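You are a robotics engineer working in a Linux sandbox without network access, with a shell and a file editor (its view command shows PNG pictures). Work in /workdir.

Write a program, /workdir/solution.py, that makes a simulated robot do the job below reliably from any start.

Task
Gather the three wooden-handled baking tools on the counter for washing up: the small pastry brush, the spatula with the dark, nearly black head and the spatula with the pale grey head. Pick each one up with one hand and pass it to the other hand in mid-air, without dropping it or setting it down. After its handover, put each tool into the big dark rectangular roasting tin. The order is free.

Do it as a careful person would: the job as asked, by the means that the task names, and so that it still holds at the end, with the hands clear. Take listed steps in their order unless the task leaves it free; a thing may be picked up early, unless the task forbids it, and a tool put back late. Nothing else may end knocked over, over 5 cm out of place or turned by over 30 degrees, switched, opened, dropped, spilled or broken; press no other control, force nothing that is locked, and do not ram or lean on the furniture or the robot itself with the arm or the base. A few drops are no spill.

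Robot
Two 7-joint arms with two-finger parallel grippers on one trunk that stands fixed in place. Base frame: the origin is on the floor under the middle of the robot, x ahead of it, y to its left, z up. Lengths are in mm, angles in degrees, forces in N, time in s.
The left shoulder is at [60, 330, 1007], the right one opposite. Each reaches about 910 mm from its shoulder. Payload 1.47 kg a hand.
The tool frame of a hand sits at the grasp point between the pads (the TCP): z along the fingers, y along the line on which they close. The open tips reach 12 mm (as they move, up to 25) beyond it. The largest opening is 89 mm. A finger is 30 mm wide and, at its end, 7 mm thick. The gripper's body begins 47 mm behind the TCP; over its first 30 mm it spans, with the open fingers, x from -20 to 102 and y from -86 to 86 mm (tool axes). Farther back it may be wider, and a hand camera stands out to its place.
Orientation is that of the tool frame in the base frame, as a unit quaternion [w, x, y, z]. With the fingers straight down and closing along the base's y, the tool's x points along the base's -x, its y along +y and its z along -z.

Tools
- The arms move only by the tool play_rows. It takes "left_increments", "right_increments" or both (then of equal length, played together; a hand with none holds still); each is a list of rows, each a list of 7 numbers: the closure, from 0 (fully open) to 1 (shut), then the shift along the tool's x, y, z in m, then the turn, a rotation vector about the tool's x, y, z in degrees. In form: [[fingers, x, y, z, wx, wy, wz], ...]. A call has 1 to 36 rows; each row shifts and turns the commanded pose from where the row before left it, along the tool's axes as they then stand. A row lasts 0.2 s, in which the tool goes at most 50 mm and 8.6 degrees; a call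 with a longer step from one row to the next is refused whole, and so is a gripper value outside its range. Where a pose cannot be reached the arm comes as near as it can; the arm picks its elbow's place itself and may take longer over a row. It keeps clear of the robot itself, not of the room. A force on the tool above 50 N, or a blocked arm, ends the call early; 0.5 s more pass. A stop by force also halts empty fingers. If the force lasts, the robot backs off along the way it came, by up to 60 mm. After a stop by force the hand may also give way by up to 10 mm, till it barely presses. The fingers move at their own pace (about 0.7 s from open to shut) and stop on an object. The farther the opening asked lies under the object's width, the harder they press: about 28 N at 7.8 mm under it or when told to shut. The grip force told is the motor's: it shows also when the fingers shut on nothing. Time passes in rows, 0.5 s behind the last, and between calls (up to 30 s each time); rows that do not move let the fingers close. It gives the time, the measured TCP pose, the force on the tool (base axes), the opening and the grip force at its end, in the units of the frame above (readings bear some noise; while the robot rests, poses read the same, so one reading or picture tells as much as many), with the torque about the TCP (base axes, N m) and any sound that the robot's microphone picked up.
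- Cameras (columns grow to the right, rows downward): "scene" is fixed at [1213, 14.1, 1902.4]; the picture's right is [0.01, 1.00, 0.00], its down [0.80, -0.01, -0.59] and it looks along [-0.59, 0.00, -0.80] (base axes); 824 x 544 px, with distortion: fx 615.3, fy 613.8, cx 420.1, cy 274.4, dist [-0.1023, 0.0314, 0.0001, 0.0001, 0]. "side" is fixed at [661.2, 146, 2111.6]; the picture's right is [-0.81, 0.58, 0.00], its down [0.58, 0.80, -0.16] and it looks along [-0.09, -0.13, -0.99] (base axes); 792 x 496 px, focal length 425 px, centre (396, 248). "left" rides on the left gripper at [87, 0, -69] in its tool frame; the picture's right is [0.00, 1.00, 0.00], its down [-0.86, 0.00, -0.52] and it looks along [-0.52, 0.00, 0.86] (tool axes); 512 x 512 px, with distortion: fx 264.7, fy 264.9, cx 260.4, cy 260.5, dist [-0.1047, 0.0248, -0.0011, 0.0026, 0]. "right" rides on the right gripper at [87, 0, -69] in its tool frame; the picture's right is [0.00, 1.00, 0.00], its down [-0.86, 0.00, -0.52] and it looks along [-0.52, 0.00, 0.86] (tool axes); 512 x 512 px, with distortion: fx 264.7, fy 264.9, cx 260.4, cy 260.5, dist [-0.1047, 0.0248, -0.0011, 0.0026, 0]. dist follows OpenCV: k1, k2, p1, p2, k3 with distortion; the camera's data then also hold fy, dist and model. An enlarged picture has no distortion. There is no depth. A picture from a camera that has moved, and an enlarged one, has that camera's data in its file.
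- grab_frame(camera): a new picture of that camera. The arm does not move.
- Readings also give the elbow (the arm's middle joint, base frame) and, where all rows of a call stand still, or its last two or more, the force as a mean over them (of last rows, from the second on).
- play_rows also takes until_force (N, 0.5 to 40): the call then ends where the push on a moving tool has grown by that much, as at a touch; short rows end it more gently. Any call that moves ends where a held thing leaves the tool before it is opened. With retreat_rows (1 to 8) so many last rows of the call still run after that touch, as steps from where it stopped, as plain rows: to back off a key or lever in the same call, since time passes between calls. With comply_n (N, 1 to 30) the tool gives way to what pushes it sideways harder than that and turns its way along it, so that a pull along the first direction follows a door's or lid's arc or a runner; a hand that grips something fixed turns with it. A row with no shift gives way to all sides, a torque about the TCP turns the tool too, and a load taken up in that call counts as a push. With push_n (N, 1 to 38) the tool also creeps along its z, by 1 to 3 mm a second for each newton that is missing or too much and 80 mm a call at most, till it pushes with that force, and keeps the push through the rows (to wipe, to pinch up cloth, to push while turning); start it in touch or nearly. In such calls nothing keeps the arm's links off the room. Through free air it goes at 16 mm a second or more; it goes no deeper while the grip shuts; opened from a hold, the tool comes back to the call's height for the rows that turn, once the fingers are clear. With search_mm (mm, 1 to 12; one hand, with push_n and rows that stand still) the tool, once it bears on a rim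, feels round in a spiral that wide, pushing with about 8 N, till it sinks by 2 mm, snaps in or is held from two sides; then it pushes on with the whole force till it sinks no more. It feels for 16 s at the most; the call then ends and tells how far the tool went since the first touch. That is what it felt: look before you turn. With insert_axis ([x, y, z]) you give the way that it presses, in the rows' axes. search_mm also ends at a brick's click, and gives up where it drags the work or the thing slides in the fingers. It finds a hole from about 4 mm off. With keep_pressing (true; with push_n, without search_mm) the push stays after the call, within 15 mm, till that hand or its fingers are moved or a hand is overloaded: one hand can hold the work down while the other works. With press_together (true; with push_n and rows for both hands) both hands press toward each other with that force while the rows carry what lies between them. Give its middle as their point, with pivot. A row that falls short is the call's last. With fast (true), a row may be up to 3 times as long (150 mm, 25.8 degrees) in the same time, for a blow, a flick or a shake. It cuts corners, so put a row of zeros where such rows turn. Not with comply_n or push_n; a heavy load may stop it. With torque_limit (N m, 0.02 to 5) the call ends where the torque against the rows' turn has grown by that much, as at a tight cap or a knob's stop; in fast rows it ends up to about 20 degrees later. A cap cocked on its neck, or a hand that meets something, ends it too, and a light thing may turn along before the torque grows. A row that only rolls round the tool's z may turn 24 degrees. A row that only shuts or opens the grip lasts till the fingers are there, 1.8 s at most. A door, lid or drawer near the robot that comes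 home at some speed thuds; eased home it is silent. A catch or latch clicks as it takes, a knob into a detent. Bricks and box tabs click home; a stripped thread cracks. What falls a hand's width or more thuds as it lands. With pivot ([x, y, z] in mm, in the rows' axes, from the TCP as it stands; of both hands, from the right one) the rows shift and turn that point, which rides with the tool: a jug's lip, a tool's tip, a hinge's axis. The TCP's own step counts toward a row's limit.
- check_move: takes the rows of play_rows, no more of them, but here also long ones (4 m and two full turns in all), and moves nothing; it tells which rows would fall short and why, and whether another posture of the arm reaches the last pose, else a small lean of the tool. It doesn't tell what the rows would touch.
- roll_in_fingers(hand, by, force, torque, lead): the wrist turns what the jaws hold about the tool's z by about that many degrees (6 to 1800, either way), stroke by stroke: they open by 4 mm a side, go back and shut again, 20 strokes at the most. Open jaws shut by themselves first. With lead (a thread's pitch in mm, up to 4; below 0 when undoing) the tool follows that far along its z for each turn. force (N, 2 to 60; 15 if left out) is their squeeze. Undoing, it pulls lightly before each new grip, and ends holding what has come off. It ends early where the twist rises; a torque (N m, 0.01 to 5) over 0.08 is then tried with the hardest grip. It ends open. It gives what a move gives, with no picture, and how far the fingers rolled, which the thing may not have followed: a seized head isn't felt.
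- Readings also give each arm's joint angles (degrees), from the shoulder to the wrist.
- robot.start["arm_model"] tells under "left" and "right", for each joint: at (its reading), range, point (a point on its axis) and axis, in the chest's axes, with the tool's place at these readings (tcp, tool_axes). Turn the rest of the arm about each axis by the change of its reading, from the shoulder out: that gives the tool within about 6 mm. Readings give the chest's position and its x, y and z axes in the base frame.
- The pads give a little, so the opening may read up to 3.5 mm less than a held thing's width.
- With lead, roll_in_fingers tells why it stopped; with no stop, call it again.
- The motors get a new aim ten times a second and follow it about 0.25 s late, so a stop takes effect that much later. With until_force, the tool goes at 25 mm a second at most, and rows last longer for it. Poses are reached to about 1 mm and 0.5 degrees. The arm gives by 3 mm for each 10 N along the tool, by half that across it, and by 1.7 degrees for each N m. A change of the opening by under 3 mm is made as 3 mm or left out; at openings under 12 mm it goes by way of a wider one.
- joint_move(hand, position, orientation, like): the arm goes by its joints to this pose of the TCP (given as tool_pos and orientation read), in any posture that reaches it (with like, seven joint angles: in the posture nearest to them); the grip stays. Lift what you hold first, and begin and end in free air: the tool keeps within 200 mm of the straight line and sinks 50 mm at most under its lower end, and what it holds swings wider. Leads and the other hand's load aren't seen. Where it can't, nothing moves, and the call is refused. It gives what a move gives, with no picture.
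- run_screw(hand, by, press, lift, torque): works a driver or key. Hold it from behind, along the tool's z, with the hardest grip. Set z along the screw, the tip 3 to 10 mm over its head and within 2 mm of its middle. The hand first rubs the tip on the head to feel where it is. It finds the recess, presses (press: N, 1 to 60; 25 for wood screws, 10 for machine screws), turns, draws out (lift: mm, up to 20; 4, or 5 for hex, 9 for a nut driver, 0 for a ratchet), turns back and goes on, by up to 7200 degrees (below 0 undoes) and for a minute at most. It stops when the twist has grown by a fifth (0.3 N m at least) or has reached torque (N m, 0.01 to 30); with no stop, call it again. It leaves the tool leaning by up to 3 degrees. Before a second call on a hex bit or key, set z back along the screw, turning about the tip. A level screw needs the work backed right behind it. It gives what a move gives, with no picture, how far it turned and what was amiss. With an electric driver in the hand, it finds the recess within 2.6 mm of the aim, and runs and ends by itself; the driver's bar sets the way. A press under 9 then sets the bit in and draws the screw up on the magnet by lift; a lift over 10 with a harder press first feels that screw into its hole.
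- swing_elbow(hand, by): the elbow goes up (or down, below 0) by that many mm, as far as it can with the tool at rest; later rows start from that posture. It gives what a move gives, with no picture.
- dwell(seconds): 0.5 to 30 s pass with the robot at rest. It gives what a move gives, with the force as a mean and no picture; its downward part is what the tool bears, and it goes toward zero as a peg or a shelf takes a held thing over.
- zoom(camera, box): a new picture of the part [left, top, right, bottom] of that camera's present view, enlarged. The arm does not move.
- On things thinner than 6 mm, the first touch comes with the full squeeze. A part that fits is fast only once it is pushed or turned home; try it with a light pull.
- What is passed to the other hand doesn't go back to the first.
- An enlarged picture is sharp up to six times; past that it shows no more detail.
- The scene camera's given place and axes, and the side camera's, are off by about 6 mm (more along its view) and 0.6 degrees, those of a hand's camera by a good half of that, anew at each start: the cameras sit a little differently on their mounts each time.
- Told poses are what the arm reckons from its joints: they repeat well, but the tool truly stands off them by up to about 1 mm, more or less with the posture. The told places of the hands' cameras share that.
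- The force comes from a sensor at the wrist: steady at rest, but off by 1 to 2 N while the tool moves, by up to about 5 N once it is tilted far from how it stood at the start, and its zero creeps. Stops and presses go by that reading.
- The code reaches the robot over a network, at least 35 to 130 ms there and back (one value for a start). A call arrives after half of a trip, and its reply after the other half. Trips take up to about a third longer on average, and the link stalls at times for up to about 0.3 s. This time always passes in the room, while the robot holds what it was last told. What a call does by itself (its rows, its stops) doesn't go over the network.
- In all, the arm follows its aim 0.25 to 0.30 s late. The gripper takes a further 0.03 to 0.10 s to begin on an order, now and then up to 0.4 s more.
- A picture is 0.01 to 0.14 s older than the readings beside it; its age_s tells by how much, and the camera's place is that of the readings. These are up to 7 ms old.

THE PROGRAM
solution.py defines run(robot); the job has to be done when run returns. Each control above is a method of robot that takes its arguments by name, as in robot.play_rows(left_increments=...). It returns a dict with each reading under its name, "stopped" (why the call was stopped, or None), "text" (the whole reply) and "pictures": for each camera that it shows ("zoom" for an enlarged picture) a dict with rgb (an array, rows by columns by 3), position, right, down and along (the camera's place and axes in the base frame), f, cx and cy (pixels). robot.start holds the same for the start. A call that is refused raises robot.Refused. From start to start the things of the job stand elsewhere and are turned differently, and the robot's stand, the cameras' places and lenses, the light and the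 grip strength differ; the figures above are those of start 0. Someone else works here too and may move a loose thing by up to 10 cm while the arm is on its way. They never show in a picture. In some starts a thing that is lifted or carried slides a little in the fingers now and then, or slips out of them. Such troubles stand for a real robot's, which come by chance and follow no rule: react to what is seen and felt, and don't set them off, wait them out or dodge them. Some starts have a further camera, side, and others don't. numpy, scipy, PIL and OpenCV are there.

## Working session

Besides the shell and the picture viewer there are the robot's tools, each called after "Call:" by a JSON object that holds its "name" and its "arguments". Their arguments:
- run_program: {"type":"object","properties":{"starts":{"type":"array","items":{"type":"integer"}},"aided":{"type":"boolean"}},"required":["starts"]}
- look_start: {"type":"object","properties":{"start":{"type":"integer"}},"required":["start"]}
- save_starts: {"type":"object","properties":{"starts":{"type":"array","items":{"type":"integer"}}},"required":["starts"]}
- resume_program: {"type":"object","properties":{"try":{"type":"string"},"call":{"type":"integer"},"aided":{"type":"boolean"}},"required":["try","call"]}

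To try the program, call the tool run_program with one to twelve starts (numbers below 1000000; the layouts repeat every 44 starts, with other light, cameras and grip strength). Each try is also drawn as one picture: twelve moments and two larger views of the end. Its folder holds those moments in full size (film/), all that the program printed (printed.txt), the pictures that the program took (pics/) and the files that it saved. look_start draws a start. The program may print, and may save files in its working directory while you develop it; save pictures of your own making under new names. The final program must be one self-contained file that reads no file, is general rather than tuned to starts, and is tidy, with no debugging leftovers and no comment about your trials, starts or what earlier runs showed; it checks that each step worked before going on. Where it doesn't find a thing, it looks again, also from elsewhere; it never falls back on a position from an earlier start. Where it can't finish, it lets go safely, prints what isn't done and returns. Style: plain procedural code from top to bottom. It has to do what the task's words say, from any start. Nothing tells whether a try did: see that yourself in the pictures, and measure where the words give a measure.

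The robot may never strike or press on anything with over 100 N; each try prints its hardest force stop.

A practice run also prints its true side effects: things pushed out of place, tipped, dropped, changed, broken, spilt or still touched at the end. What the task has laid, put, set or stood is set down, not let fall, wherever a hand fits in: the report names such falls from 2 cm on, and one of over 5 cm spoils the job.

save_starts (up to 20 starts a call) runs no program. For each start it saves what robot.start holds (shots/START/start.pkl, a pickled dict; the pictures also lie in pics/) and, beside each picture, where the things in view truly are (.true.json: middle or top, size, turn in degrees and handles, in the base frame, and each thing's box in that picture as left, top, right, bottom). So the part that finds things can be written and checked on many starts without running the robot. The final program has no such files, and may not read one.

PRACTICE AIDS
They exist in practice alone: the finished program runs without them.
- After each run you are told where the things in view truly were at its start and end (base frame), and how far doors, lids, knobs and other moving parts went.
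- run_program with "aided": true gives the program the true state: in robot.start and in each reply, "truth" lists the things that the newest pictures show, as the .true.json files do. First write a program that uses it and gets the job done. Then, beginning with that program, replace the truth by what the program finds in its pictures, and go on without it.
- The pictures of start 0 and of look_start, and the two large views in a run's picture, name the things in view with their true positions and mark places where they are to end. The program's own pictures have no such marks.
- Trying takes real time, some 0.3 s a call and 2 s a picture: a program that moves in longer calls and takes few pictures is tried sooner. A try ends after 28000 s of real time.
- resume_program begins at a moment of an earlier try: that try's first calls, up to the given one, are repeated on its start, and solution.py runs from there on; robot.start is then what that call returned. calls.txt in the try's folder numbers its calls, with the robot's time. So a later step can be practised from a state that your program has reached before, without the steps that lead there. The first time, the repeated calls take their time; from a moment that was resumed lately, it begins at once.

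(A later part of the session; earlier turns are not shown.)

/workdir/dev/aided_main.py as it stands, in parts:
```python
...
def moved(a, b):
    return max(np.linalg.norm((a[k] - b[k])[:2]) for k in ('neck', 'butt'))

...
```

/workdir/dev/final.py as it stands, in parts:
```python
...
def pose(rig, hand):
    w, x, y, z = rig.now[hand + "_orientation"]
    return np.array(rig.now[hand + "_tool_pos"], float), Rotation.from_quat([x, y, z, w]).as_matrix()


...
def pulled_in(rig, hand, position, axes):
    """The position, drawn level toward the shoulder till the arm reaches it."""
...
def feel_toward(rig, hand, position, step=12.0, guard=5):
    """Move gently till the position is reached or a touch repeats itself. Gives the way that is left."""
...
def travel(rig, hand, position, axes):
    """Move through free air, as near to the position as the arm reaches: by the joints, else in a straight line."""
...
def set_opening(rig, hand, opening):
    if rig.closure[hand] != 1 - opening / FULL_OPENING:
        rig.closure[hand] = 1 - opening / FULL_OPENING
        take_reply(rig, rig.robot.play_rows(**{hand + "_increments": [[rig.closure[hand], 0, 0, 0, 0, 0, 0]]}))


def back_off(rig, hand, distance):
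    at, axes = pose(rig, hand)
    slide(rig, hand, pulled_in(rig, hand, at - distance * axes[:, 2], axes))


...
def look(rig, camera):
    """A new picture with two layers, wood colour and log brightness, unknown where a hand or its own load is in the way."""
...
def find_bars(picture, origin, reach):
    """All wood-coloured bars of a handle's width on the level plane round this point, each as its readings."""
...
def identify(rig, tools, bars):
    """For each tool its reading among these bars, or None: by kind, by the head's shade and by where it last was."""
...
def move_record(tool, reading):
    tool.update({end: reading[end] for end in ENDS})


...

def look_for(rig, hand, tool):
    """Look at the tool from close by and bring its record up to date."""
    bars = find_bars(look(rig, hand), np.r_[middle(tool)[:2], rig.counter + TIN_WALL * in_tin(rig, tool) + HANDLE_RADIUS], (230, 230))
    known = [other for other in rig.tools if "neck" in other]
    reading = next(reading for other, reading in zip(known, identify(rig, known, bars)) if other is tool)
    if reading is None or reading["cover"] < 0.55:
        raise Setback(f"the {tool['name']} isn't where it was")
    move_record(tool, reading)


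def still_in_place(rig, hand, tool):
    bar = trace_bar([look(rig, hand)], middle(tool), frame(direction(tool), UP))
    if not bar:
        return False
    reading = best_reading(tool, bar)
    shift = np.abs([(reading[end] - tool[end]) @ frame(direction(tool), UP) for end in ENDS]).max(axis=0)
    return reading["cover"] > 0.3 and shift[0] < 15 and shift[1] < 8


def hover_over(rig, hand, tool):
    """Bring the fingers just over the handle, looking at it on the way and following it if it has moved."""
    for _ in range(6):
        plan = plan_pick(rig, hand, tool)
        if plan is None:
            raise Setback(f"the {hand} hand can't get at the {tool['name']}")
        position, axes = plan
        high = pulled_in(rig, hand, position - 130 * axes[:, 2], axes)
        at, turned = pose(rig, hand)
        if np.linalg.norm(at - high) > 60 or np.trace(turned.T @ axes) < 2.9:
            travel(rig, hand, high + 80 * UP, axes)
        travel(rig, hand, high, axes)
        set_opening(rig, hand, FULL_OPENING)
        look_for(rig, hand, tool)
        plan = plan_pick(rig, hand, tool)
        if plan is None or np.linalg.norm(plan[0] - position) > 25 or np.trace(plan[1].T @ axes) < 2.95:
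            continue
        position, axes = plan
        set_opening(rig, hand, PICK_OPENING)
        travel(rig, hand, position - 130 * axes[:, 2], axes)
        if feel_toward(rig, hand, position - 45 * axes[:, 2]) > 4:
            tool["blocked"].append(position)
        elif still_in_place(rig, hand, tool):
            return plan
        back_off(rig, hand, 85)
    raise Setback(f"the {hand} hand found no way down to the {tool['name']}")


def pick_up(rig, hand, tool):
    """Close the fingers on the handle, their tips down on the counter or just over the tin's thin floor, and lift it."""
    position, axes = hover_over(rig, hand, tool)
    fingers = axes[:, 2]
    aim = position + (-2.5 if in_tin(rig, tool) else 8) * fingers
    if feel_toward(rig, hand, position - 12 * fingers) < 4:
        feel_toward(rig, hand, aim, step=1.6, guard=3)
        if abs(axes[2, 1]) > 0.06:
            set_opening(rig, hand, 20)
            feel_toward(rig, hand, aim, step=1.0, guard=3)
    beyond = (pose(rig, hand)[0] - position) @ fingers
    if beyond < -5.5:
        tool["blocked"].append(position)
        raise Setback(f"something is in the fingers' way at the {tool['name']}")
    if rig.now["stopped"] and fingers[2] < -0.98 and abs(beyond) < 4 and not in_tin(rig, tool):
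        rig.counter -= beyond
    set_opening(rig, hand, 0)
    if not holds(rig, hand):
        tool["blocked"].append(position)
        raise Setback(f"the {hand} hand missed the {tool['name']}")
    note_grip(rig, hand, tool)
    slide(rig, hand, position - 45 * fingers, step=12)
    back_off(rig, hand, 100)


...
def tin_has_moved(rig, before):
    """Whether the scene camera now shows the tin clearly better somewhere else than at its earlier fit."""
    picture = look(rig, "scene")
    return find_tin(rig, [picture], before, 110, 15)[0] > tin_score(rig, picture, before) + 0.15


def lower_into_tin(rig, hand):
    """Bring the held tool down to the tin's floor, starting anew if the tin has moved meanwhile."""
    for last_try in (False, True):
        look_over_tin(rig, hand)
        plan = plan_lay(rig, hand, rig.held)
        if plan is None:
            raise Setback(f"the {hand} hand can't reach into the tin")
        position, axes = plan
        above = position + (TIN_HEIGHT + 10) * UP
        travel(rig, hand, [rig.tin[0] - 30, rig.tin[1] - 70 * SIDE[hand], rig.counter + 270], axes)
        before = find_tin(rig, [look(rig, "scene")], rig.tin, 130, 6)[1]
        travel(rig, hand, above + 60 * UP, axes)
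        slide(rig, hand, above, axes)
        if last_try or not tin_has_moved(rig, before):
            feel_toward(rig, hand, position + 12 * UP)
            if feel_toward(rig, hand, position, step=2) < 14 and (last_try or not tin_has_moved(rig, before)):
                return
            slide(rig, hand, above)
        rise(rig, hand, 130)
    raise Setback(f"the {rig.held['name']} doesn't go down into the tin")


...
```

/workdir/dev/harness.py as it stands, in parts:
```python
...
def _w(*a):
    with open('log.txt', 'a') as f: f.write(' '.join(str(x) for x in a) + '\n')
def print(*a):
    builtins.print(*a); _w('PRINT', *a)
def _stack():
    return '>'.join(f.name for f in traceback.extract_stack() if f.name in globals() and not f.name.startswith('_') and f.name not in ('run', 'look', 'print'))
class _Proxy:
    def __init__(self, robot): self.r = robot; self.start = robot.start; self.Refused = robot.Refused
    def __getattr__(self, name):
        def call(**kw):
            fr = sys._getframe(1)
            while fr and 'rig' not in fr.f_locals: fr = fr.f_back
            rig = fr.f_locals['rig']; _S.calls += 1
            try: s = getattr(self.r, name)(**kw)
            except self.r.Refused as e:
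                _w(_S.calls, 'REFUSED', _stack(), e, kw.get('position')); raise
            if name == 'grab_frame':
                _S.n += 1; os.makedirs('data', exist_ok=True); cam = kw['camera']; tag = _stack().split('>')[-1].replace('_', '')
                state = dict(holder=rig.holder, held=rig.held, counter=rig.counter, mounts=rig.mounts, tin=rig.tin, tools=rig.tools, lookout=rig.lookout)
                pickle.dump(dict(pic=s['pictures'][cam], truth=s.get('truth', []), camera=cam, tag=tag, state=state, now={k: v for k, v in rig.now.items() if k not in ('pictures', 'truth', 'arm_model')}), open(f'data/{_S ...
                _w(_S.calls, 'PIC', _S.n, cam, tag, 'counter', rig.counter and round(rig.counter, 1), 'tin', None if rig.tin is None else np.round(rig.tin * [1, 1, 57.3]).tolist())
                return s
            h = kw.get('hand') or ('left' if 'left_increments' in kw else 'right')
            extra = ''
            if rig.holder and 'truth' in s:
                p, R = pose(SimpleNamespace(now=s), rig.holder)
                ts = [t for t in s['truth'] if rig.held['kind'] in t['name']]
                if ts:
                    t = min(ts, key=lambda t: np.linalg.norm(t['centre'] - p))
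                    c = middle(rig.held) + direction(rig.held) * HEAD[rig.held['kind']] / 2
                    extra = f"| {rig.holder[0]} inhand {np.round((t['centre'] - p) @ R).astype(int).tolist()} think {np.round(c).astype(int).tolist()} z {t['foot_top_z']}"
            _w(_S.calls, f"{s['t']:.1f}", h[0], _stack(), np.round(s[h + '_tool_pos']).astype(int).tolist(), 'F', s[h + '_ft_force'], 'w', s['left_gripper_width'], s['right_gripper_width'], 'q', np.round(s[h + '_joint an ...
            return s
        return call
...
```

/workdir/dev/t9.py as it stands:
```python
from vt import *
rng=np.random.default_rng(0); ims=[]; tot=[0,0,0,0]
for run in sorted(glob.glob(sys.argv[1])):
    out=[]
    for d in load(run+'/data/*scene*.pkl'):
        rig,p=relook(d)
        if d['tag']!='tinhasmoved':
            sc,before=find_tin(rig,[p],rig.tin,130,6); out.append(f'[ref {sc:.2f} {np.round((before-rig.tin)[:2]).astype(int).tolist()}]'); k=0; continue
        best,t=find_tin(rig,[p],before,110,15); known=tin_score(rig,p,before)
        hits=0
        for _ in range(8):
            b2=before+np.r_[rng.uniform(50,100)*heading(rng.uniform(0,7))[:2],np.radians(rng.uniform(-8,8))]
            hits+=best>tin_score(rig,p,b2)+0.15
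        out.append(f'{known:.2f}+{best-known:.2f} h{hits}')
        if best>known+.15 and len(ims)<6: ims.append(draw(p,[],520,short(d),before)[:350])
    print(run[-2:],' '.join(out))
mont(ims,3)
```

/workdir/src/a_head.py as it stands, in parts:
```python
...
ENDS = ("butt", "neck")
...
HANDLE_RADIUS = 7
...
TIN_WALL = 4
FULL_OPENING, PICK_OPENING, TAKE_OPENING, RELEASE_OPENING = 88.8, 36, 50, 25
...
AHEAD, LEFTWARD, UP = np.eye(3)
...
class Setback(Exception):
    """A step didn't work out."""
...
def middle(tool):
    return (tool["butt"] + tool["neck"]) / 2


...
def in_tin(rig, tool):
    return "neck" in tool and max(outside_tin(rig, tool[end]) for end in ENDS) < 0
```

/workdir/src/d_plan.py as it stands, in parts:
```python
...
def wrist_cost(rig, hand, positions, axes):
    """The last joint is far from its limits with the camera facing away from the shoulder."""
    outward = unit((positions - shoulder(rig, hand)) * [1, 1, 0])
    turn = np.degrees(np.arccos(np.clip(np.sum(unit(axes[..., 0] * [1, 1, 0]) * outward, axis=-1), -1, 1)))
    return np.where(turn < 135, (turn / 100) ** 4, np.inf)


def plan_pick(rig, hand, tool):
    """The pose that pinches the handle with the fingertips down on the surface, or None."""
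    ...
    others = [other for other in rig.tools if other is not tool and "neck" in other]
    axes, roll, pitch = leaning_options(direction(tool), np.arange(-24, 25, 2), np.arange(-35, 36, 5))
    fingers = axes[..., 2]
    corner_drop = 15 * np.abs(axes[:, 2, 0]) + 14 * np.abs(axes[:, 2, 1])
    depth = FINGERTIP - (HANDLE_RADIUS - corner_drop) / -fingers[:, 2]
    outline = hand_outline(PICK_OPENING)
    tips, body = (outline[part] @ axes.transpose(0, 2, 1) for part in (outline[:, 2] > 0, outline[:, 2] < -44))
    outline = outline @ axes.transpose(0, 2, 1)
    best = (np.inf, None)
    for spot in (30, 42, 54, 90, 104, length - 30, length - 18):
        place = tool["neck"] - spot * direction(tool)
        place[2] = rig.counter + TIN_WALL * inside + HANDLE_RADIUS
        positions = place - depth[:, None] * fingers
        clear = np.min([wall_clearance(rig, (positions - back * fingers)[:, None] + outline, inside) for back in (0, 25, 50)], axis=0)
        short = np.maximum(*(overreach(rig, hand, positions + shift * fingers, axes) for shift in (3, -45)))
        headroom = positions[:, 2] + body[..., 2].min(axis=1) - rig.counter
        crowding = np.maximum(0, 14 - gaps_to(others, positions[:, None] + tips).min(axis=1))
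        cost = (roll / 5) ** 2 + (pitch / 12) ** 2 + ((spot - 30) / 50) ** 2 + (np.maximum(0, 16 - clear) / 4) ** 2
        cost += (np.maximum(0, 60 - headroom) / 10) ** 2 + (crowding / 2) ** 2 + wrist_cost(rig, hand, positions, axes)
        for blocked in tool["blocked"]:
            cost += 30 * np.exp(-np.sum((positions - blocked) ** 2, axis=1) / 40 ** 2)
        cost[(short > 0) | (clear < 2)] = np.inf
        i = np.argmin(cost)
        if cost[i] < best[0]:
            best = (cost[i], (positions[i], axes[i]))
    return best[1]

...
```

View /workdir/viz/a.png

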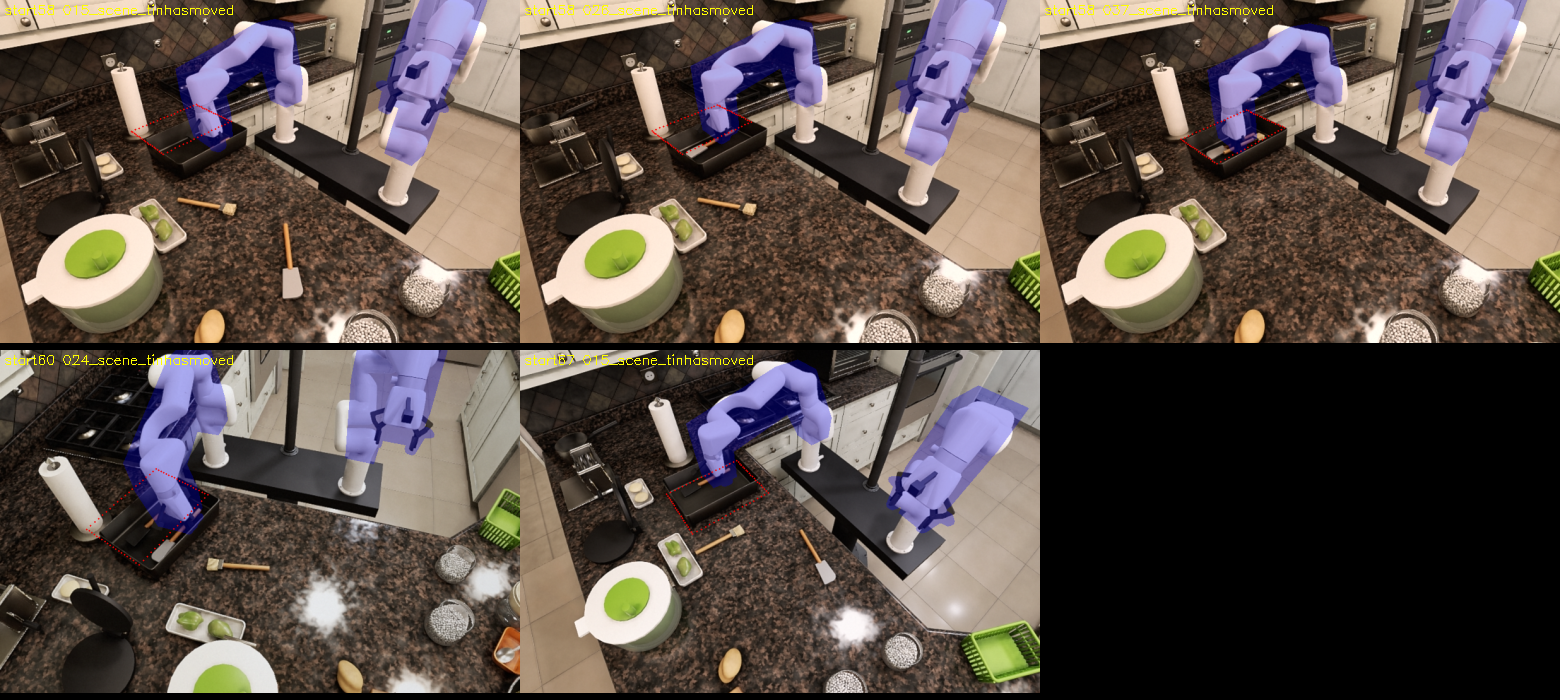

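```bash
cd /workdir && cat > dev/sub.py <<'EOF'
def sub(p, *pairs):
    s=open(p).read()
    for a,b in pairs:
        assert s.count(a)==1,(p,a,s.count(a))
        s=s.replace(a,b)
    open(p,'w').write(s)
def block(p,start,end,new):
    s=open(p).read(); i=s.index(start); j=s.index(end,i+1) if end else len(s)
    open(p,'w').write(s[:i]+new+s[j:])
EOF
python3 - <<'EOF'
import sys; sys.path.insert(0,'dev')
from sub import *
block('src/e_job.py','def look_for','def still_in_place','''def look_for(rig, hand, tool):
    """Look at the tool from close by and bring its record up to date. Gives how far it lay from where it was thought."""
    origin = np.r_[middle(tool)[:2], rig.counter + TIN_WALL * in_tin(rig, tool) + HANDLE_RADIUS]
    known = [tool] + [other for other in rig.tools if other is not tool and "neck" in other]
    reading = identify(rig, known, find_bars(look(rig, hand), origin, (230, 230)))[0]
    if reading is None or reading["cover"] < 0.55:
        raise Setback(f"the {tool['name']} isn't where it was")
    shift = max(np.linalg.norm(reading[end] - tool[end]) for end in ENDS)
    move_record(tool, reading)
    return shift


''')
block('src/e_job.py','def hover_over','def pick_up','''def stand_off(rig, hand, tool):
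    """Plan the pinch and bring the hand to within a short way of it, by way of a higher place if it has far to go."""
    plan = plan_pick(rig, hand, tool)
    if plan is None:
        raise Setback(f"the {hand} hand can't get at the {tool['name']}")
    position, axes = plan
    high = pulled_in(rig, hand, position - 130 * axes[:, 2], axes)
    at, turned = pose(rig, hand)
    if np.linalg.norm(at - high) > 60 or np.trace(turned.T @ axes) < 2.9:
        travel(rig, hand, high + 80 * UP, axes)
    travel(rig, hand, high, axes)
    return plan


def hover_over(rig, hand, tool):
    """Bring the fingers just over the handle, looking at it on the way and following it if it has moved."""
    for _ in range(5):
        stand_off(rig, hand, tool)
        set_opening(rig, hand, FULL_OPENING)
        if look_for(rig, hand, tool) > 30:
            continue
        position, axes = stand_off(rig, hand, tool)
        set_opening(rig, hand, PICK_OPENING)
        if feel_toward(rig, hand, position - 45 * axes[:, 2]) > 4:
            tool["blocked"].append(position)
        elif still_in_place(rig, hand, tool):
            return position, axes
        back_off(rig, hand, 85)
    raise Setback(f"the {hand} hand found no way down to the {tool['name']}")


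''')
sub('src/e_job.py',('rig.tin, 130, 6)[1]','rig.tin, 24, 3)[1]'),('before) + 0.15','before) + 0.2'))
sub('src/d_plan.py',('''    best = (np.inf, None)
    for spot''','''    turning = np.minimum(1, 3 * np.abs(axes - pose(rig, hand)[1]).max(axis=(1, 2)))
    best = (np.inf, None)
    for spot'''),('(crowding / 2) ** 2 + wrist_cost(rig, hand, positions, axes)','(crowding / 2) ** 2 + turning + wrist_cost(rig, hand, positions, axes)'))
sub('dev/t9.py',('rig.tin,130,6','rig.tin,24,3'),('b2)+0.15','b2)+0.2'),('known+.15','known+.1'))
sub('dev/harness.py',("            if name == 'grab_frame':","""            if name != 'grab_frame' and rig.holder and _PLAN:
                key = _stack()
                if _PLAN[0][0] in key:
                    _PLAN[0][1] -= 1
                    if _PLAN[0][1] == 0:
                        _PLAN.pop(0); _w('INJECT drop', key); builtins.print('(test: drop at', key.split('>')[-3:], ')')
                        self.r.play_rows(**{rig.holder + '_increments': [[0.6, 0, 0, 0, 0, 0, 0]]})
                        s = self.r.play_rows(**{rig.holder + '_increments': [[1, 0, 0, 0, 0, 0, 0]]})
            if name == 'grab_frame':"""),
 ("class _Proxy:","""_DROPS = eval(open('/workdir/dev/drops.txt').read()) if False else {}
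_PLAN = [list(x) for x in _DROPS.get(int(os.getcwd().split('start')[-1]) if 'start' in os.getcwd() else -1, [])]
class _Proxy:"""))
s=open('dev/harness.py').read().replace("eval(open('/workdir/dev/drops.txt').read()) if False else {}","DROPS_HERE"); open('dev/harness.py','w').write(s)
EOF
cat > dev/build.sh <<'EOF'
#!/bin/bash
cd /workdir; cat src/a_head.py src/b_arm.py src/c_see.py src/d_plan.py src/e_job.py > dev/final.py
if [ "$1" = dev ]; then (cat dev/final.py; echo; echo "DROPS_HERE = $(cat dev/drops.txt)"; cat dev/harness.py) > solution.py; else cp dev/final.py solution.py; fi
EOF
cat > dev/drops.txt <<'EOF'
{68: [('pick_up>back_off', 1), ('present', 3), ('lay_in_tin>travel', 1)],
 69: [('present', 1), ('hand_over>rest', 1), ('lower_into_tin>look_over_tin', 1)],
 70: [('measure_held', 2), ('hand_over>back_off', 1), ('lower_into_tin>travel', 1)],
 71: [('hand_over>slide', 1), ('lower_into_tin>travel', 2), ('lay_in_tin>travel', 2)],
 72: [('pick_up>slide', 1), ('present', 2), ('lower_into_tin>look_over_tin', 2), ('hand_over>rest', 1)],
 73: [('present', 3), ('present', 3), ('lay_in_tin>travel', 1), ('lower_into_tin>slide', 2)]}
EOF
dev/build.sh dev; python3 -c "import solution"; python3 dev/t9.py 'runs/012_start*' | cut -c1-200
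```

```text
56 [ref 1.03 [-6, 1]] 0.78+0.00 h8 0.81+0.00 h8 [ref 1.03 [-5, 2]] 0.75+0.06 h8 0.73+0.04 h8 [ref 1.00 [-5, -4]] 0.73+0.05 h8 0.77+0.01 h8
57 [ref 0.64 [17, -8]] 0.38+0.03 h8 0.35+0.05 h8 [ref 0.54 [18, -12]] 0.44+0.03 h8 0.42+0.04 h7 [ref 0.57 [17, -7]] 0.45+0.02 h8 0.44+0.01 h6
58 [ref 0.71 [19, 21]] 0.56+0.00 h8 0.58+0.01 h8 [ref 0.71 [19, 21]] [ref 0.71 [20, 20]] 0.63+0.07 h7 0.69+0.02 h8 [ref 0.72 [20, 20]] [ref 0.69 [19, -4]] 0.47+0.13 h8 0.61+0.16 h8 [ref 0.68 [19, -3]]
59 [ref 1.02 [-9, -3]] 0.87+0.00 h8 0.92+0.00 h8 [ref 1.02 [-9, -3]] 0.74+0.02 h8 0.88+0.00 h8 [ref 0.98 [-9, -4]] 0.84+0.00 h8 0.88+0.00 h8
60 [ref 0.67 [18, -1]] 0.59+0.03 h7 0.55+0.04 h8 [ref 0.58 [11, -4]] 0.56+0.04 h8 0.56+0.01 h8 [ref 0.58 [11, -4]] [ref 0.54 [12, -2]] 0.58+0.01 h8 0.57+0.01 h8
61 [ref 0.77 [-8, 0]] 0.70+-0.00 h8 0.66+-0.00 h8 [ref 0.60 [8, 5]] 0.61+0.04 h8 0.62+0.05 h8 [ref 0.69 [-9, 1]] 0.65+0.01 h8 0.66+0.01 h8
62 [ref 0.72 [-1, 2]] 0.64+0.01 h8 0.58+0.02 h8 [ref 0.63 [1, 2]] 0.74+0.01 h8 0.75+0.01 h8 [ref 0.72 [-1, 1]] 0.78+0.02 h8 0.79+0.01 h8
63 [ref 0.75 [13, 5]] 0.73+0.00 h8 0.63+0.01 h8 [ref 0.70 [16, 5]] 0.71+0.03 h8 0.72+0.03 h8 [ref 0.77 [14, 5]] 0.76+0.00 h8 0.76+0.00 h8
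64 [ref 0.93 [-3, -14]] 1.00+0.00 h8 0.92+0.00 h8 [ref 0.95 [-3, -11]] 0.97+0.02 h8 0.91+-0.00 h8 [ref 0.93 [7, -2]] 0.95+0.01 h8 0.93+-0.00 h8
65 [ref 0.82 [-10, 1]] 0.48+0.00 h8 0.47+0.00 h8 [ref 0.83 [-14, 1]] 0.54+0.00 h8 0.50+0.00 h8 [ref 0.83 [-14, 1]] 0.51+0.00 h8 0.48+0.00 h7
66 [ref 1.11 [9, -3]] 0.98+0.00 h8 0.98+0.00 h8 [ref 1.12 [8, -3]] 0.92+0.00 h8 0.95+0.00 h8 [ref 1.09 [8, -3]] 0.94+0.00 h8 0.96+0.00 h8
67 [ref 0.69 [17, -15]] 0.68+-0.00 h7 0.69+-0.00 h8 [ref 0.71 [17, -15]] [ref 0.67 [17, -14]] 0.66+0.04 h7 0.70+-0.00 h8 [ref 0.68 [17, -14]] 0.61+0.08 h8 0.70+-0.00 h8
```

Call:
{"name": "run_program", "arguments": {"starts": [68,69,70,71,72,73], "aided": true}}

```text
start 68: the program ran to its end; ended at 804 s after 509 calls; force stops 0; side effects: none; picture: runs/013_start68/film.png
truly, at the start (base frame, mm): pastry brush middle [596.0, 4.0, 923.0], turned 79.0 degrees; turkey roaster middle [558.0, -316.0, 955.0], turned -17.0 degrees; spatula middle [516.0, 313.0, 922.0], turned -84.0 degrees; spatula middle [705.0, 341.0, 922.0], turned -20.0 degrees
truly, at the end (base frame, mm): pastry brush middle [541.0, -359.0, 927.0], turned 163.0 degrees; turkey roaster middle [558.0, -316.0, 955.0], turned -17.0 degrees; spatula middle [574.0, -256.0, 926.0], turned 162.0 degrees; spatula middle [601.0, -119.0, 922.0], turned 20.0 degrees; paper towel roll middle [635.0, -598.0, 1077.0], turned 180.0 degrees; sugar jar middle [479.0, 630.0, 962.0], turned 180.0 degrees
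truly, parts that move: tortilla press lid turns from 0 (shut) to 100 (open) degrees: 100 at the start, 100 to 100 on the way, 100 at the end; nut cracker lever turns from -60 (shut) to 0 (open) degrees: -60 at the start, -60 to -60 on the way, -60 at the end; salad spinner crank turns from 0 (shut) to 360 (open) degrees: -0 at the start, -0 to -0 on the way, -0 at the end; salad spinner lid turns from 0 (shut) to 100 (open) degrees: -0 at the start, -0 to -0 on the way, -0 at the end; spinner basket turns from 0 (shut) to 360 (open) degrees: -0 at the start, -0 to -0 on the way, -0 at the end
(test: drop at ['pick_up', 'back_off', 'slide'] )
Setback: the left hand no longer holds the handle.
(test: drop at ['hand_over', 'present', 'travel'] )
(test: drop at ['lay_in_tin', 'travel'] )
Setback: the right hand no longer holds the handle.
Setback: the right hand found no way down to the pale spatula.
Setback: the right hand found no way down to the pale spatula.
Setback: the right hand found no way down to the pale spatula.
Setback: the right hand found no way down to the pale spatula.
Setback: the right hand found no way down to the pale spatula.
The pastry brush was passed to the right hand and lies in the tin.
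The dark spatula was passed to the right hand and lies in the tin.
Not done: the pale spatula isn't in the tin.

start 69: the program ran to its end; ended at 370 s after 205 calls; force stops 0; side effects: spatula was dropped, not set down; picture: runs/013_start69/film.png
truly, at the start (base frame, mm): pastry brush middle [658.0, 33.0, 923.0], turned -108.0 degrees; turkey roaster middle [600.0, -354.0, 955.0], turned 180.0 degrees; spatula middle [423.0, 86.0, 922.0], turned 137.0 degrees; spatula middle [681.0, 342.0, 922.0], turned 41.0 degrees
truly, at the end (base frame, mm): pastry brush middle [593.0, -290.0, 927.0], turned 0.0 degrees; turkey roaster middle [600.0, -354.0, 955.0], turned 180.0 degrees; spatula middle [582.0, -394.0, 926.0], turned 179.0 degrees; spatula middle [622.0, -351.0, 926.0], turned -2.0 degrees; sugar jar middle [479.0, 580.0, 962.0], turned 180.0 degrees; paper towel roll middle [635.0, -648.0, 1077.0], turned 180.0 degrees
truly, parts that move: tortilla press lid turns from 0 (shut) to 100 (open) degrees: 100 at the start, 100 to 100 on the way, 100 at the end; nut cracker lever turns from -60 (shut) to 0 (open) degrees: -60 at the start, -60 to -60 on the way, -60 at the end; salad spinner crank turns from 0 (shut) to 360 (open) degrees: -0 at the start, -0 to -0 on the way, -0 at the end; salad spinner lid turns from 0 (shut) to 100 (open) degrees: -0 at the start, -0 to -0 on the way, -0 at the end; spinner basket turns from 0 (shut) to 360 (open) degrees: -0 at the start, -0 to -0 on the way, -0 at the end
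(test: drop at ['hand_over', 'present', 'travel'] )
Setback: the left hand no longer holds the handle.
(test: drop at ['hand_over', 'rest', 'travel'] )
(test: drop at ['lower_into_tin', 'look_over_tin', 'travel'] )
Setback: the right hand no longer holds the handle.
The pastry brush was passed to the right hand and lies in the tin.
The dark spatula was passed to the right hand and lies in the tin.

start 70: the program ran to its end; ended at 299 s after 171 calls; force stops 0; side effects: none; picture: runs/013_start70/film.png
truly, at the start (base frame, mm): pastry brush middle [552.0, -85.0, 923.0], turned -96.0 degrees; turkey roaster middle [609.0, -337.0, 955.0], turned -177.0 degrees; spatula middle [523.0, 219.0, 922.0], turned 142.0 degrees; spatula middle [714.0, 219.0, 922.0], turned -105.0 degrees
truly, at the end (base frame, mm): pastry brush middle [600.0, -334.0, 927.0], turned 3.0 degrees; turkey roaster middle [609.0, -337.0, 955.0], turned -177.0 degrees; spatula middle [549.0, -272.0, 963.0], turned -169.0 degrees; spatula middle [610.0, -398.0, 926.0], turned -177.0 degrees; paper towel roll middle [685.0, -598.0, 1077.0], turned -180.0 degrees; sugar jar middle [528.0, 630.0, 962.0], turned 180.0 degrees
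truly, parts that move: spinner basket turns from 0 (shut) to 360 (open) degrees: -0 at the start, -0 to -0 on the way, -0 at the end; salad spinner crank turns from 0 (shut) to 360 (open) degrees: -0 at the start, -0 to -0 on the way, -0 at the end; salad spinner lid turns from 0 (shut) to 100 (open) degrees: -0 at the start, -0 to -0 on the way, -0 at the end; tortilla press lid turns from 0 (shut) to 100 (open) degrees: 100 at the start, 100 to 100 on the way, 100 at the end
(test: drop at ['hand_over', 'measure_held', 'travel'] )
(test: drop at ['hand_over', 'back_off', 'slide'] )
(test: drop at ['lay_in_tin', 'lower_into_tin', 'travel'] )
Setback: the right hand no longer holds the handle.
The pale spatula was passed to the right hand and lies in the tin.
The pastry brush was passed to the right hand and lies in the tin.

start 71: the program ran to its end; ended at 489 s after 269 calls; force stops 0; side effects: none; picture: runs/013_start71/film.png
truly, at the start (base frame, mm): pastry brush middle [696.0, -2.0, 923.0], turned -57.0 degrees; turkey roaster middle [497.0, -312.0, 955.0], turned 95.0 degrees; spatula middle [493.0, 18.0, 922.0], turned 82.0 degrees; spatula middle [706.0, 363.0, 922.0], turned 159.0 degrees
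truly, at the end (base frame, mm): pastry brush middle [570.0, -119.0, 923.0], turned 6.0 degrees; turkey roaster middle [497.0, -312.0, 955.0], turned 95.0 degrees; spatula middle [441.0, -303.0, 926.0], turned 94.0 degrees; spatula middle [544.0, -303.0, 926.0], turned 94.0 degrees; paper towel roll middle [635.0, -598.0, 1077.0], turned -180.0 degrees; sugar jar middle [478.0, 630.0, 962.0], turned 180.0 degrees
truly, parts that move: tortilla press lid turns from 0 (shut) to 100 (open) degrees: 100 at the start, 100 to 100 on the way, 100 at the end; nut cracker lever turns from -60 (shut) to 0 (open) degrees: -60 at the start, -60 to -60 on the way, -60 at the end; salad spinner crank turns from 0 (shut) to 360 (open) degrees: -0 at the start, -0 to -0 on the way, -0 at the end; salad spinner lid turns from 0 (shut) to 100 (open) degrees: -0 at the start, -0 to -0 on the way, -0 at the end; spinner basket turns from 0 (shut) to 360 (open) degrees: -0 at the start, -0 to -0 on the way, -0 at the end
(test: drop at ['hand_over', 'slide'] )
(test: drop at ['lay_in_tin', 'lower_into_tin', 'travel'] )
Setback: the right hand no longer holds the handle.
The pale spatula was passed to the right hand and lies in the tin.
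(test: drop at ['lay_in_tin', 'travel'] )
Setback: the right hand no longer holds the handle.
Setback: the right hand can't get at the pastry brush.
Setback: the right hand can't get at the pastry brush.
Setback: the right hand can't get at the pastry brush.
Setback: the right hand can't get at the pastry brush.
Setback: the right hand can't get at the pastry brush.
Not done: the pastry brush isn't in the tin.

start 72: the program ran to its end; ended at 432 s after 248 calls; force stops 0; side effects: spatula was dropped, not set down; picture: runs/013_start72/film.png
truly, at the start (base frame, mm): pastry brush middle [509.0, -37.0, 923.0], turned -162.0 degrees; turkey roaster middle [567.0, -328.0, 955.0], turned -177.0 degrees; spatula middle [729.0, 22.0, 922.0], turned -94.0 degrees; spatula middle [493.0, 165.0, 922.0], turned -103.0 degrees
truly, at the end (base frame, mm): pastry brush middle [575.0, -287.0, 927.0], turned -176.0 degrees; turkey roaster middle [567.0, -328.0, 955.0], turned -177.0 degrees; spatula middle [584.0, -324.0, 926.0], turned 0.0 degrees; spatula middle [561.0, -367.0, 927.0], turned 3.0 degrees; sugar jar middle [528.0, 580.0, 962.0], turned 180.0 degrees; paper towel roll middle [685.0, -648.0, 1077.0], turned -180.0 degrees
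truly, parts that move: salad spinner crank turns from 0 (shut) to 360 (open) degrees: -0 at the start, -0 to -0 on the way, -0 at the end; salad spinner lid turns from 0 (shut) to 100 (open) degrees: -0 at the start, -0 to -0 on the way, -0 at the end; spinner basket turns from 0 (shut) to 360 (open) degrees: -0 at the start, -0 to -0 on the way, -0 at the end; tortilla press lid turns from 0 (shut) to 100 (open) degrees: 100 at the start, 100 to 100 on the way, 100 at the end
(test: drop at ['take_up', 'pick_up', 'slide'] )
Setback: the left hand no longer holds the handle.
(test: drop at ['hand_over', 'present', 'travel'] )
Setback: the left hand no longer holds the handle.
The pastry brush was passed to the right hand and lies in the tin.
(test: drop at ['lower_into_tin', 'look_over_tin', 'travel'] )
Setback: the right hand no longer holds the handle.
(test: drop at ['hand_over', 'rest', 'travel'] )
The pale spatula was passed to the right hand and lies in the tin.

start 73: the program ran to its end; ended at 452 s after 268 calls; force stops 0; side effects: none; picture: runs/013_start73/film.png
truly, at the start (base frame, mm): pastry brush middle [475.0, 141.0, 923.0], turned -24.0 degrees; turkey roaster middle [584.0, -199.0, 955.0], turned -110.0 degrees; spatula middle [657.0, 153.0, 922.0], turned 95.0 degrees; spatula middle [783.0, 264.0, 922.0], turned -117.0 degrees
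truly, at the end (base frame, mm): pastry brush middle [642.0, -223.0, 927.0], turned 71.0 degrees; turkey roaster middle [584.0, -199.0, 955.0], turned -110.0 degrees; spatula middle [527.0, -179.0, 926.0], turned -110.0 degrees; spatula middle [584.0, -191.0, 926.0], turned -109.0 degrees; paper towel roll middle [685.0, -548.0, 1077.0], turned 180.0 degrees
truly, parts that move: salad spinner crank turns from 0 (shut) to 360 (open) degrees: -0 at the start, -0 to -0 on the way, -0 at the end; salad spinner lid turns from 0 (shut) to 100 (open) degrees: -0 at the start, -0 to -0 on the way, -0 at the end; spinner basket turns from 0 (shut) to 360 (open) degrees: -0 at the start, -0 to -0 on the way, -0 at the end; nut cracker lever turns from -60 (shut) to 0 (open) degrees: -60 at the start, -60 to -60 on the way, -60 at the end; tortilla press lid turns from 0 (shut) to 100 (open) degrees: 100 at the start, 100 to 100 on the way, 100 at the end
(test: drop at ['hand_over', 'present', 'travel'] )
The dark spatula was passed to the right hand and lies in the tin.
(test: drop at ['hand_over', 'present', 'travel'] )
Setback: the left hand no longer holds the handle.
(test: drop at ['lay_in_tin', 'travel'] )
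Setback: the right hand no longer holds the handle.
The pastry brush was passed to the right hand and lies in the tin.
(test: drop at ['lay_in_tin', 'lower_into_tin', 'slide'] )
Setback: the right hand no longer holds the handle.
```

```bash
cd /workdir; wc -l src/*; cat src/a_head.py src/b_arm.py
```

```text
  120 src/a_head.py
  153 src/b_arm.py
  298 src/c_see.py
   94 src/d_plan.py
  346 src/e_job.py
 1011 total
"""Pass the three baking tools from hand to hand and lay them in the roasting tin. Lengths are in mm."""
import itertools
import warnings
from contextlib import suppress
from types import SimpleNamespace

import cv2
import numpy as np
from scipy.optimize import least_squares
from scipy.spatial.transform import Rotation

# A tool's handle runs from its butt to its neck, where the head begins.
TOOLS = (("dark spatula", "spatula", -1), ("pale spatula", "spatula", 1), ("pastry brush", "brush", 0))
ENDS = ("butt", "neck")
HANDLE = {"brush": 145, "spatula": 162}
HEAD = {"brush": 56, "spatula": 78}
HEAD_HALF_WIDTH = {"brush": 20, "spatula": 27}
HANDLE_RADIUS = 7
TIN_HALF = np.array([168.0, 124.0])
TIN_HEIGHT = 80
TIN_TAPER = 7
TIN_WALL = 4

FULL_OPENING, PICK_OPENING, TAKE_OPENING, RELEASE_OPENING = 88.8, 36, 50, 25
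FINGERTIP = 24.5
WRIST_BACK, WRIST_SIDE, ARM_SPAN = 247, 76, 643
GRIP_SPACING = 56
TAKE_DEPTH = 12
FLOOR_GAP = 4
SIDE_LANE = 66
CARRY_HEIGHT = 200
LOOKOUT_ABOVE_CHEST = 258
WORKSPACE, WORKSPACE_HALF = np.array([660.0, 0.0]), np.array([400.0, 720.0])
ATTEMPTS = 6

# Places to look from, for the left hand (the right one mirrors them): x, y, yaw and lean in degrees.
LOOKOUTS = ((480, 260, 0, 0), (520, 300, 50, 33), (560, 170, -45, 33))
MORE_LOOKOUTS = ((400, 420, 20, 33), (600, 300, 0, 45), (440, 60, -20, 20))

AHEAD, LEFTWARD, UP = np.eye(3)
SIDE = {"left": 1, "right": -1}
OTHER = {"left": "right", "right": "left"}


class Setback(Exception):
    """A step didn't work out."""


# ---------------------------------------------------------------- geometry

def unit(v):
    return v / np.linalg.norm(v, axis=-1, keepdims=True)


def heading(angle):
    return np.array([np.cos(angle), np.sin(angle), 0.0])


def frame(x, z):
    """Axes as columns: z as given, x as near to the given one as it can be."""
    z = unit(np.asarray(z, float))
    x = unit(x - z * np.dot(x, z))
    return np.column_stack([x, np.cross(z, x), z])


def leaning_frame(yaw, lean):
    """A hand's axes with its camera toward yaw and its fingers leaning that way from straight down."""
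    outward = heading(np.radians(yaw))
    return frame(outward, outward * np.sin(np.radians(lean)) - UP * np.cos(np.radians(lean)))


def middle(tool):
    return (tool["butt"] + tool["neck"]) / 2


def direction(tool):
    return unit(tool["neck"] - tool["butt"])


def tool_outline(tool):
    """Points on the edges of a tool that lies flat in its frame, the handle's first."""
    half_width = HEAD_HALF_WIDTH[tool["kind"]]
    across = unit(np.cross(UP, direction(tool)))
    handle = np.linspace(tool["butt"], tool["neck"], 14)
    head = np.linspace(tool["neck"], tool["neck"] + HEAD[tool["kind"]] * direction(tool), 7)
    strips = ((handle, HANDLE_RADIUS), (head, half_width), (head, half_width / 3))
    return np.vstack([line + side * width * across for line, width in strips for side in (1, -1)])


def hand_outline(opening):
    """Points on the edges of the fingers, the gripper's body and its camera, in the tool frame."""
    y = opening / 2
    finger = np.array([(15, y + 7, FINGERTIP), (15, y + 14, -15), (8, y + 51, -45), (30, 52, -50), (38, 50, -150)])
    camera = np.array([(73, 15, -78), (97, 15, -66), (108, 15, -86)])
    back = np.array([(-30, 52, -50), (-55, 16, -85)])
    edges = [edge * (1, side, 1) for edge in (finger, finger * (-1, 1, 1), camera, back) for side in (1, -1)]
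    return np.vstack([np.linspace(a, b, 5) for edge in edges for a, b in zip(edge, edge[1:])])


def outside_tin(rig, points):
    """How far points lie outside the tin's rim, seen from above; below 0 inside."""
    local = (points[..., :2] - rig.tin[:2]) @ frame(heading(rig.tin[2]), UP)[:2, :2]
    return (np.abs(local) - TIN_HALF).max(axis=-1)


def gaps_to(tools, points):
    """How far points lie from the nearest of these tools, seen from above; below 0 over one."""
    gaps = np.full(points.shape[:-1], np.inf)
    for tool in tools:
        local = (points - tool["neck"]) @ frame(direction(tool), UP)[:, :2]
        kind = tool["kind"]
        for length, half_width in ((-HANDLE[kind], HANDLE_RADIUS), (HEAD[kind], HEAD_HALF_WIDTH[kind])):
            gaps = np.minimum(gaps, (np.abs(local - (length / 2, 0)) - (abs(length) / 2, half_width)).max(axis=-1))
    return gaps


def in_tin(rig, tool):
    return "neck" in tool and max(outside_tin(rig, tool[end]) for end in ENDS) < 0


# ---------------------------------------------------------------- arms

def pose(rig, hand):
    w, x, y, z = rig.now[hand + "_orientation"]
    return np.array(rig.now[hand + "_tool_pos"], float), Rotation.from_quat([x, y, z, w]).as_matrix()


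def forward_kinematics(rig, hand, angles):
    """The tool's place and axes, and a point on each joint's axis with its direction."""
    start = rig.robot.start
    model = start["arm_model"][hand]
    turn, shift = np.array(start["chest axes"]).T, np.array(start["chest position"])
    points, axes = [], []
    for axis, point, change in zip(np.array(model["axis"]), np.array(model["point"]), angles - model["at"]):
        points.append(turn @ point + shift)
        axes.append(turn @ axis)
        joint = Rotation.from_rotvec(axis * change, degrees=True).as_matrix()
        shift = shift + turn @ (point - joint @ point)
        turn = turn @ joint
    return turn @ model["tcp"] + shift, turn @ np.array(model["tool_axes"]).T, np.array(points), np.array(axes)


def elbow_up_posture(rig, hand, position, axes):
    """Joint angles for this pose with the third joint at zero, which keeps the elbow high above the counter."""
    angles = np.array([0.0, 10, 0, 90, 0, 80, 0])
    free = [0, 1, 3, 4, 5, 6]
    for _ in range(60):
        at, turned, points, joint_axes = forward_kinematics(rig, hand, angles)
        error = np.r_[position - at, 300 * Rotation.from_matrix(axes @ turned.T).as_rotvec()]
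        jacobian = np.hstack([np.cross(joint_axes, at - points), 300 * joint_axes]).T[:, free]
        step = np.linalg.solve(jacobian.T @ jacobian + 400 * np.eye(6), jacobian.T @ error)
        angles[free] += np.degrees(step) * 0.3 / max(0.3, np.abs(step).max())
    angles[6] = (angles[6] + 180) % 360 - 180
    return angles


def shoulder(rig, hand):
    start = rig.robot.start
    return start["chest position"] + np.array(start["chest axes"]).T @ start["arm_model"][hand]["point"][0]


def overreach(rig, hand, position, axes):
    """By how much a pose lies beyond the arm's reach; below 0 within it."""
    fingers = axes[..., 2]
    to_shoulder = shoulder(rig, hand) - (position - WRIST_BACK * fingers)
    along = np.sum(to_shoulder * fingers, axis=-1)
    across = np.sqrt(np.sum(to_shoulder ** 2, axis=-1) - along ** 2)
    return np.hypot(along, across - WRIST_SIDE) - ARM_SPAN


def pulled_in(rig, hand, position, axes):
    """The position, drawn level toward the shoulder till the arm reaches it."""
    inward = unit((shoulder(rig, hand) - position) * [1, 1, 0])
    for _ in range(60):
        if overreach(rig, hand, position, axes) < -8:
            break
        position = position + 5 * inward
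    return position


def holds(rig, hand):
    return rig.closure[hand] == 1 and 8 < rig.now[hand + "_gripper_width"] < 19


def take_reply(rig, reply):
    rig.now = reply
    if rig.holder and not holds(rig, rig.holder):
        raise Setback(f"the {rig.holder} hand no longer holds the handle")


def slide(rig, hand, position, axes=None, step=25.0, guard=None):
    """Move in a straight line, with a guard only till the force has grown by that much. Gives the way that is left."""
    at, turned = pose(rig, hand)
    turn = np.zeros(3) if axes is None else Rotation.from_matrix(turned.T @ axes).as_rotvec(degrees=True)
    count = int(max(np.linalg.norm(position - at) / step, np.linalg.norm(turn) / 6)) + 1
    rows = []
    for _ in range(count):
        rows.append([rig.closure[hand], *(turned.T @ (position - at) / count / 1000).tolist(), *(turn / count).tolist()])
        turned = turned @ Rotation.from_rotvec(turn / count, degrees=True).as_matrix()
    options = {"until_force": guard} if guard else {}
    for first in range(0, count, 36):
        take_reply(rig, rig.robot.play_rows(**{hand + "_increments": rows[first:first + 36]}, **options))
        if rig.now["stopped"]:
            break
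    return np.linalg.norm(pose(rig, hand)[0] - position)


def feel_toward(rig, hand, position, step=12.0, guard=5):
    """Move gently till the position is reached or a touch repeats itself. Gives the way that is left."""
    left = np.inf
    for _ in range(4):
        before, left = left, slide(rig, hand, position, step=step, guard=guard)
        if not rig.now["stopped"] or left > before - 1:
            break
        step = min(step, 2.0)
    return left


def travel(rig, hand, position, axes):
    """Move through free air, as near to the position as the arm reaches: by the joints, else in a straight line."""
    position = pulled_in(rig, hand, np.array(position, float), axes)
    x, y, z, w = Rotation.from_matrix(axes).as_quat().tolist()
    like = elbow_up_posture(rig, hand, position, axes).tolist()
    try:
        take_reply(rig, rig.robot.joint_move(hand=hand, position=position.tolist(), orientation=[w, x, y, z], like=like))
    except rig.robot.Refused:
        slide(rig, hand, position, axes)
    if np.linalg.norm(pose(rig, hand)[0] - position) > 10:
        raise Setback(f"the {hand} arm stopped short")


def set_opening(rig, hand, opening):
    if rig.closure[hand] != 1 - opening / FULL_OPENING:
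        rig.closure[hand] = 1 - opening / FULL_OPENING
        take_reply(rig, rig.robot.play_rows(**{hand + "_increments": [[rig.closure[hand], 0, 0, 0, 0, 0, 0]]}))


def back_off(rig, hand, distance):
    at, axes = pose(rig, hand)
    slide(rig, hand, pulled_in(rig, hand, at - distance * axes[:, 2], axes))


def rise(rig, hand, distance):
    at, axes = pose(rig, hand)
    slide(rig, hand, pulled_in(rig, hand, at + distance * UP, axes))


def rest(rig, hand):
    position = np.array([380, 390 * SIDE[hand], rig.lookout])
    if np.linalg.norm(pose(rig, hand)[0] - position) > 10:
        travel(rig, hand, position, leaning_frame(0, 30))
    set_opening(rig, hand, FULL_OPENING)


def held_tool(rig):
    """The tool in the hand, in the base frame."""
    at, axes = pose(rig, rig.holder)
    return dict(rig.held, **{end: at + axes @ rig.held[end] for end in ENDS})


def levelling(held):
    """The turn of the hand about its closing line that brings the held handle on to its x."""
    along = direction(held) * np.sign(direction(held)[0])
    return frame(along, np.cross(along, LEFTWARD)).T


def note_grip(rig, hand, tool):
    """Remember how the tool sits in this hand; the pads have centred it between them."""
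    at, axes = pose(rig, hand)
    rig.holder = hand
    rig.held = dict(tool, **{end: (tool[end] - at) @ axes * [1, 0, 1] for end in ENDS})
```

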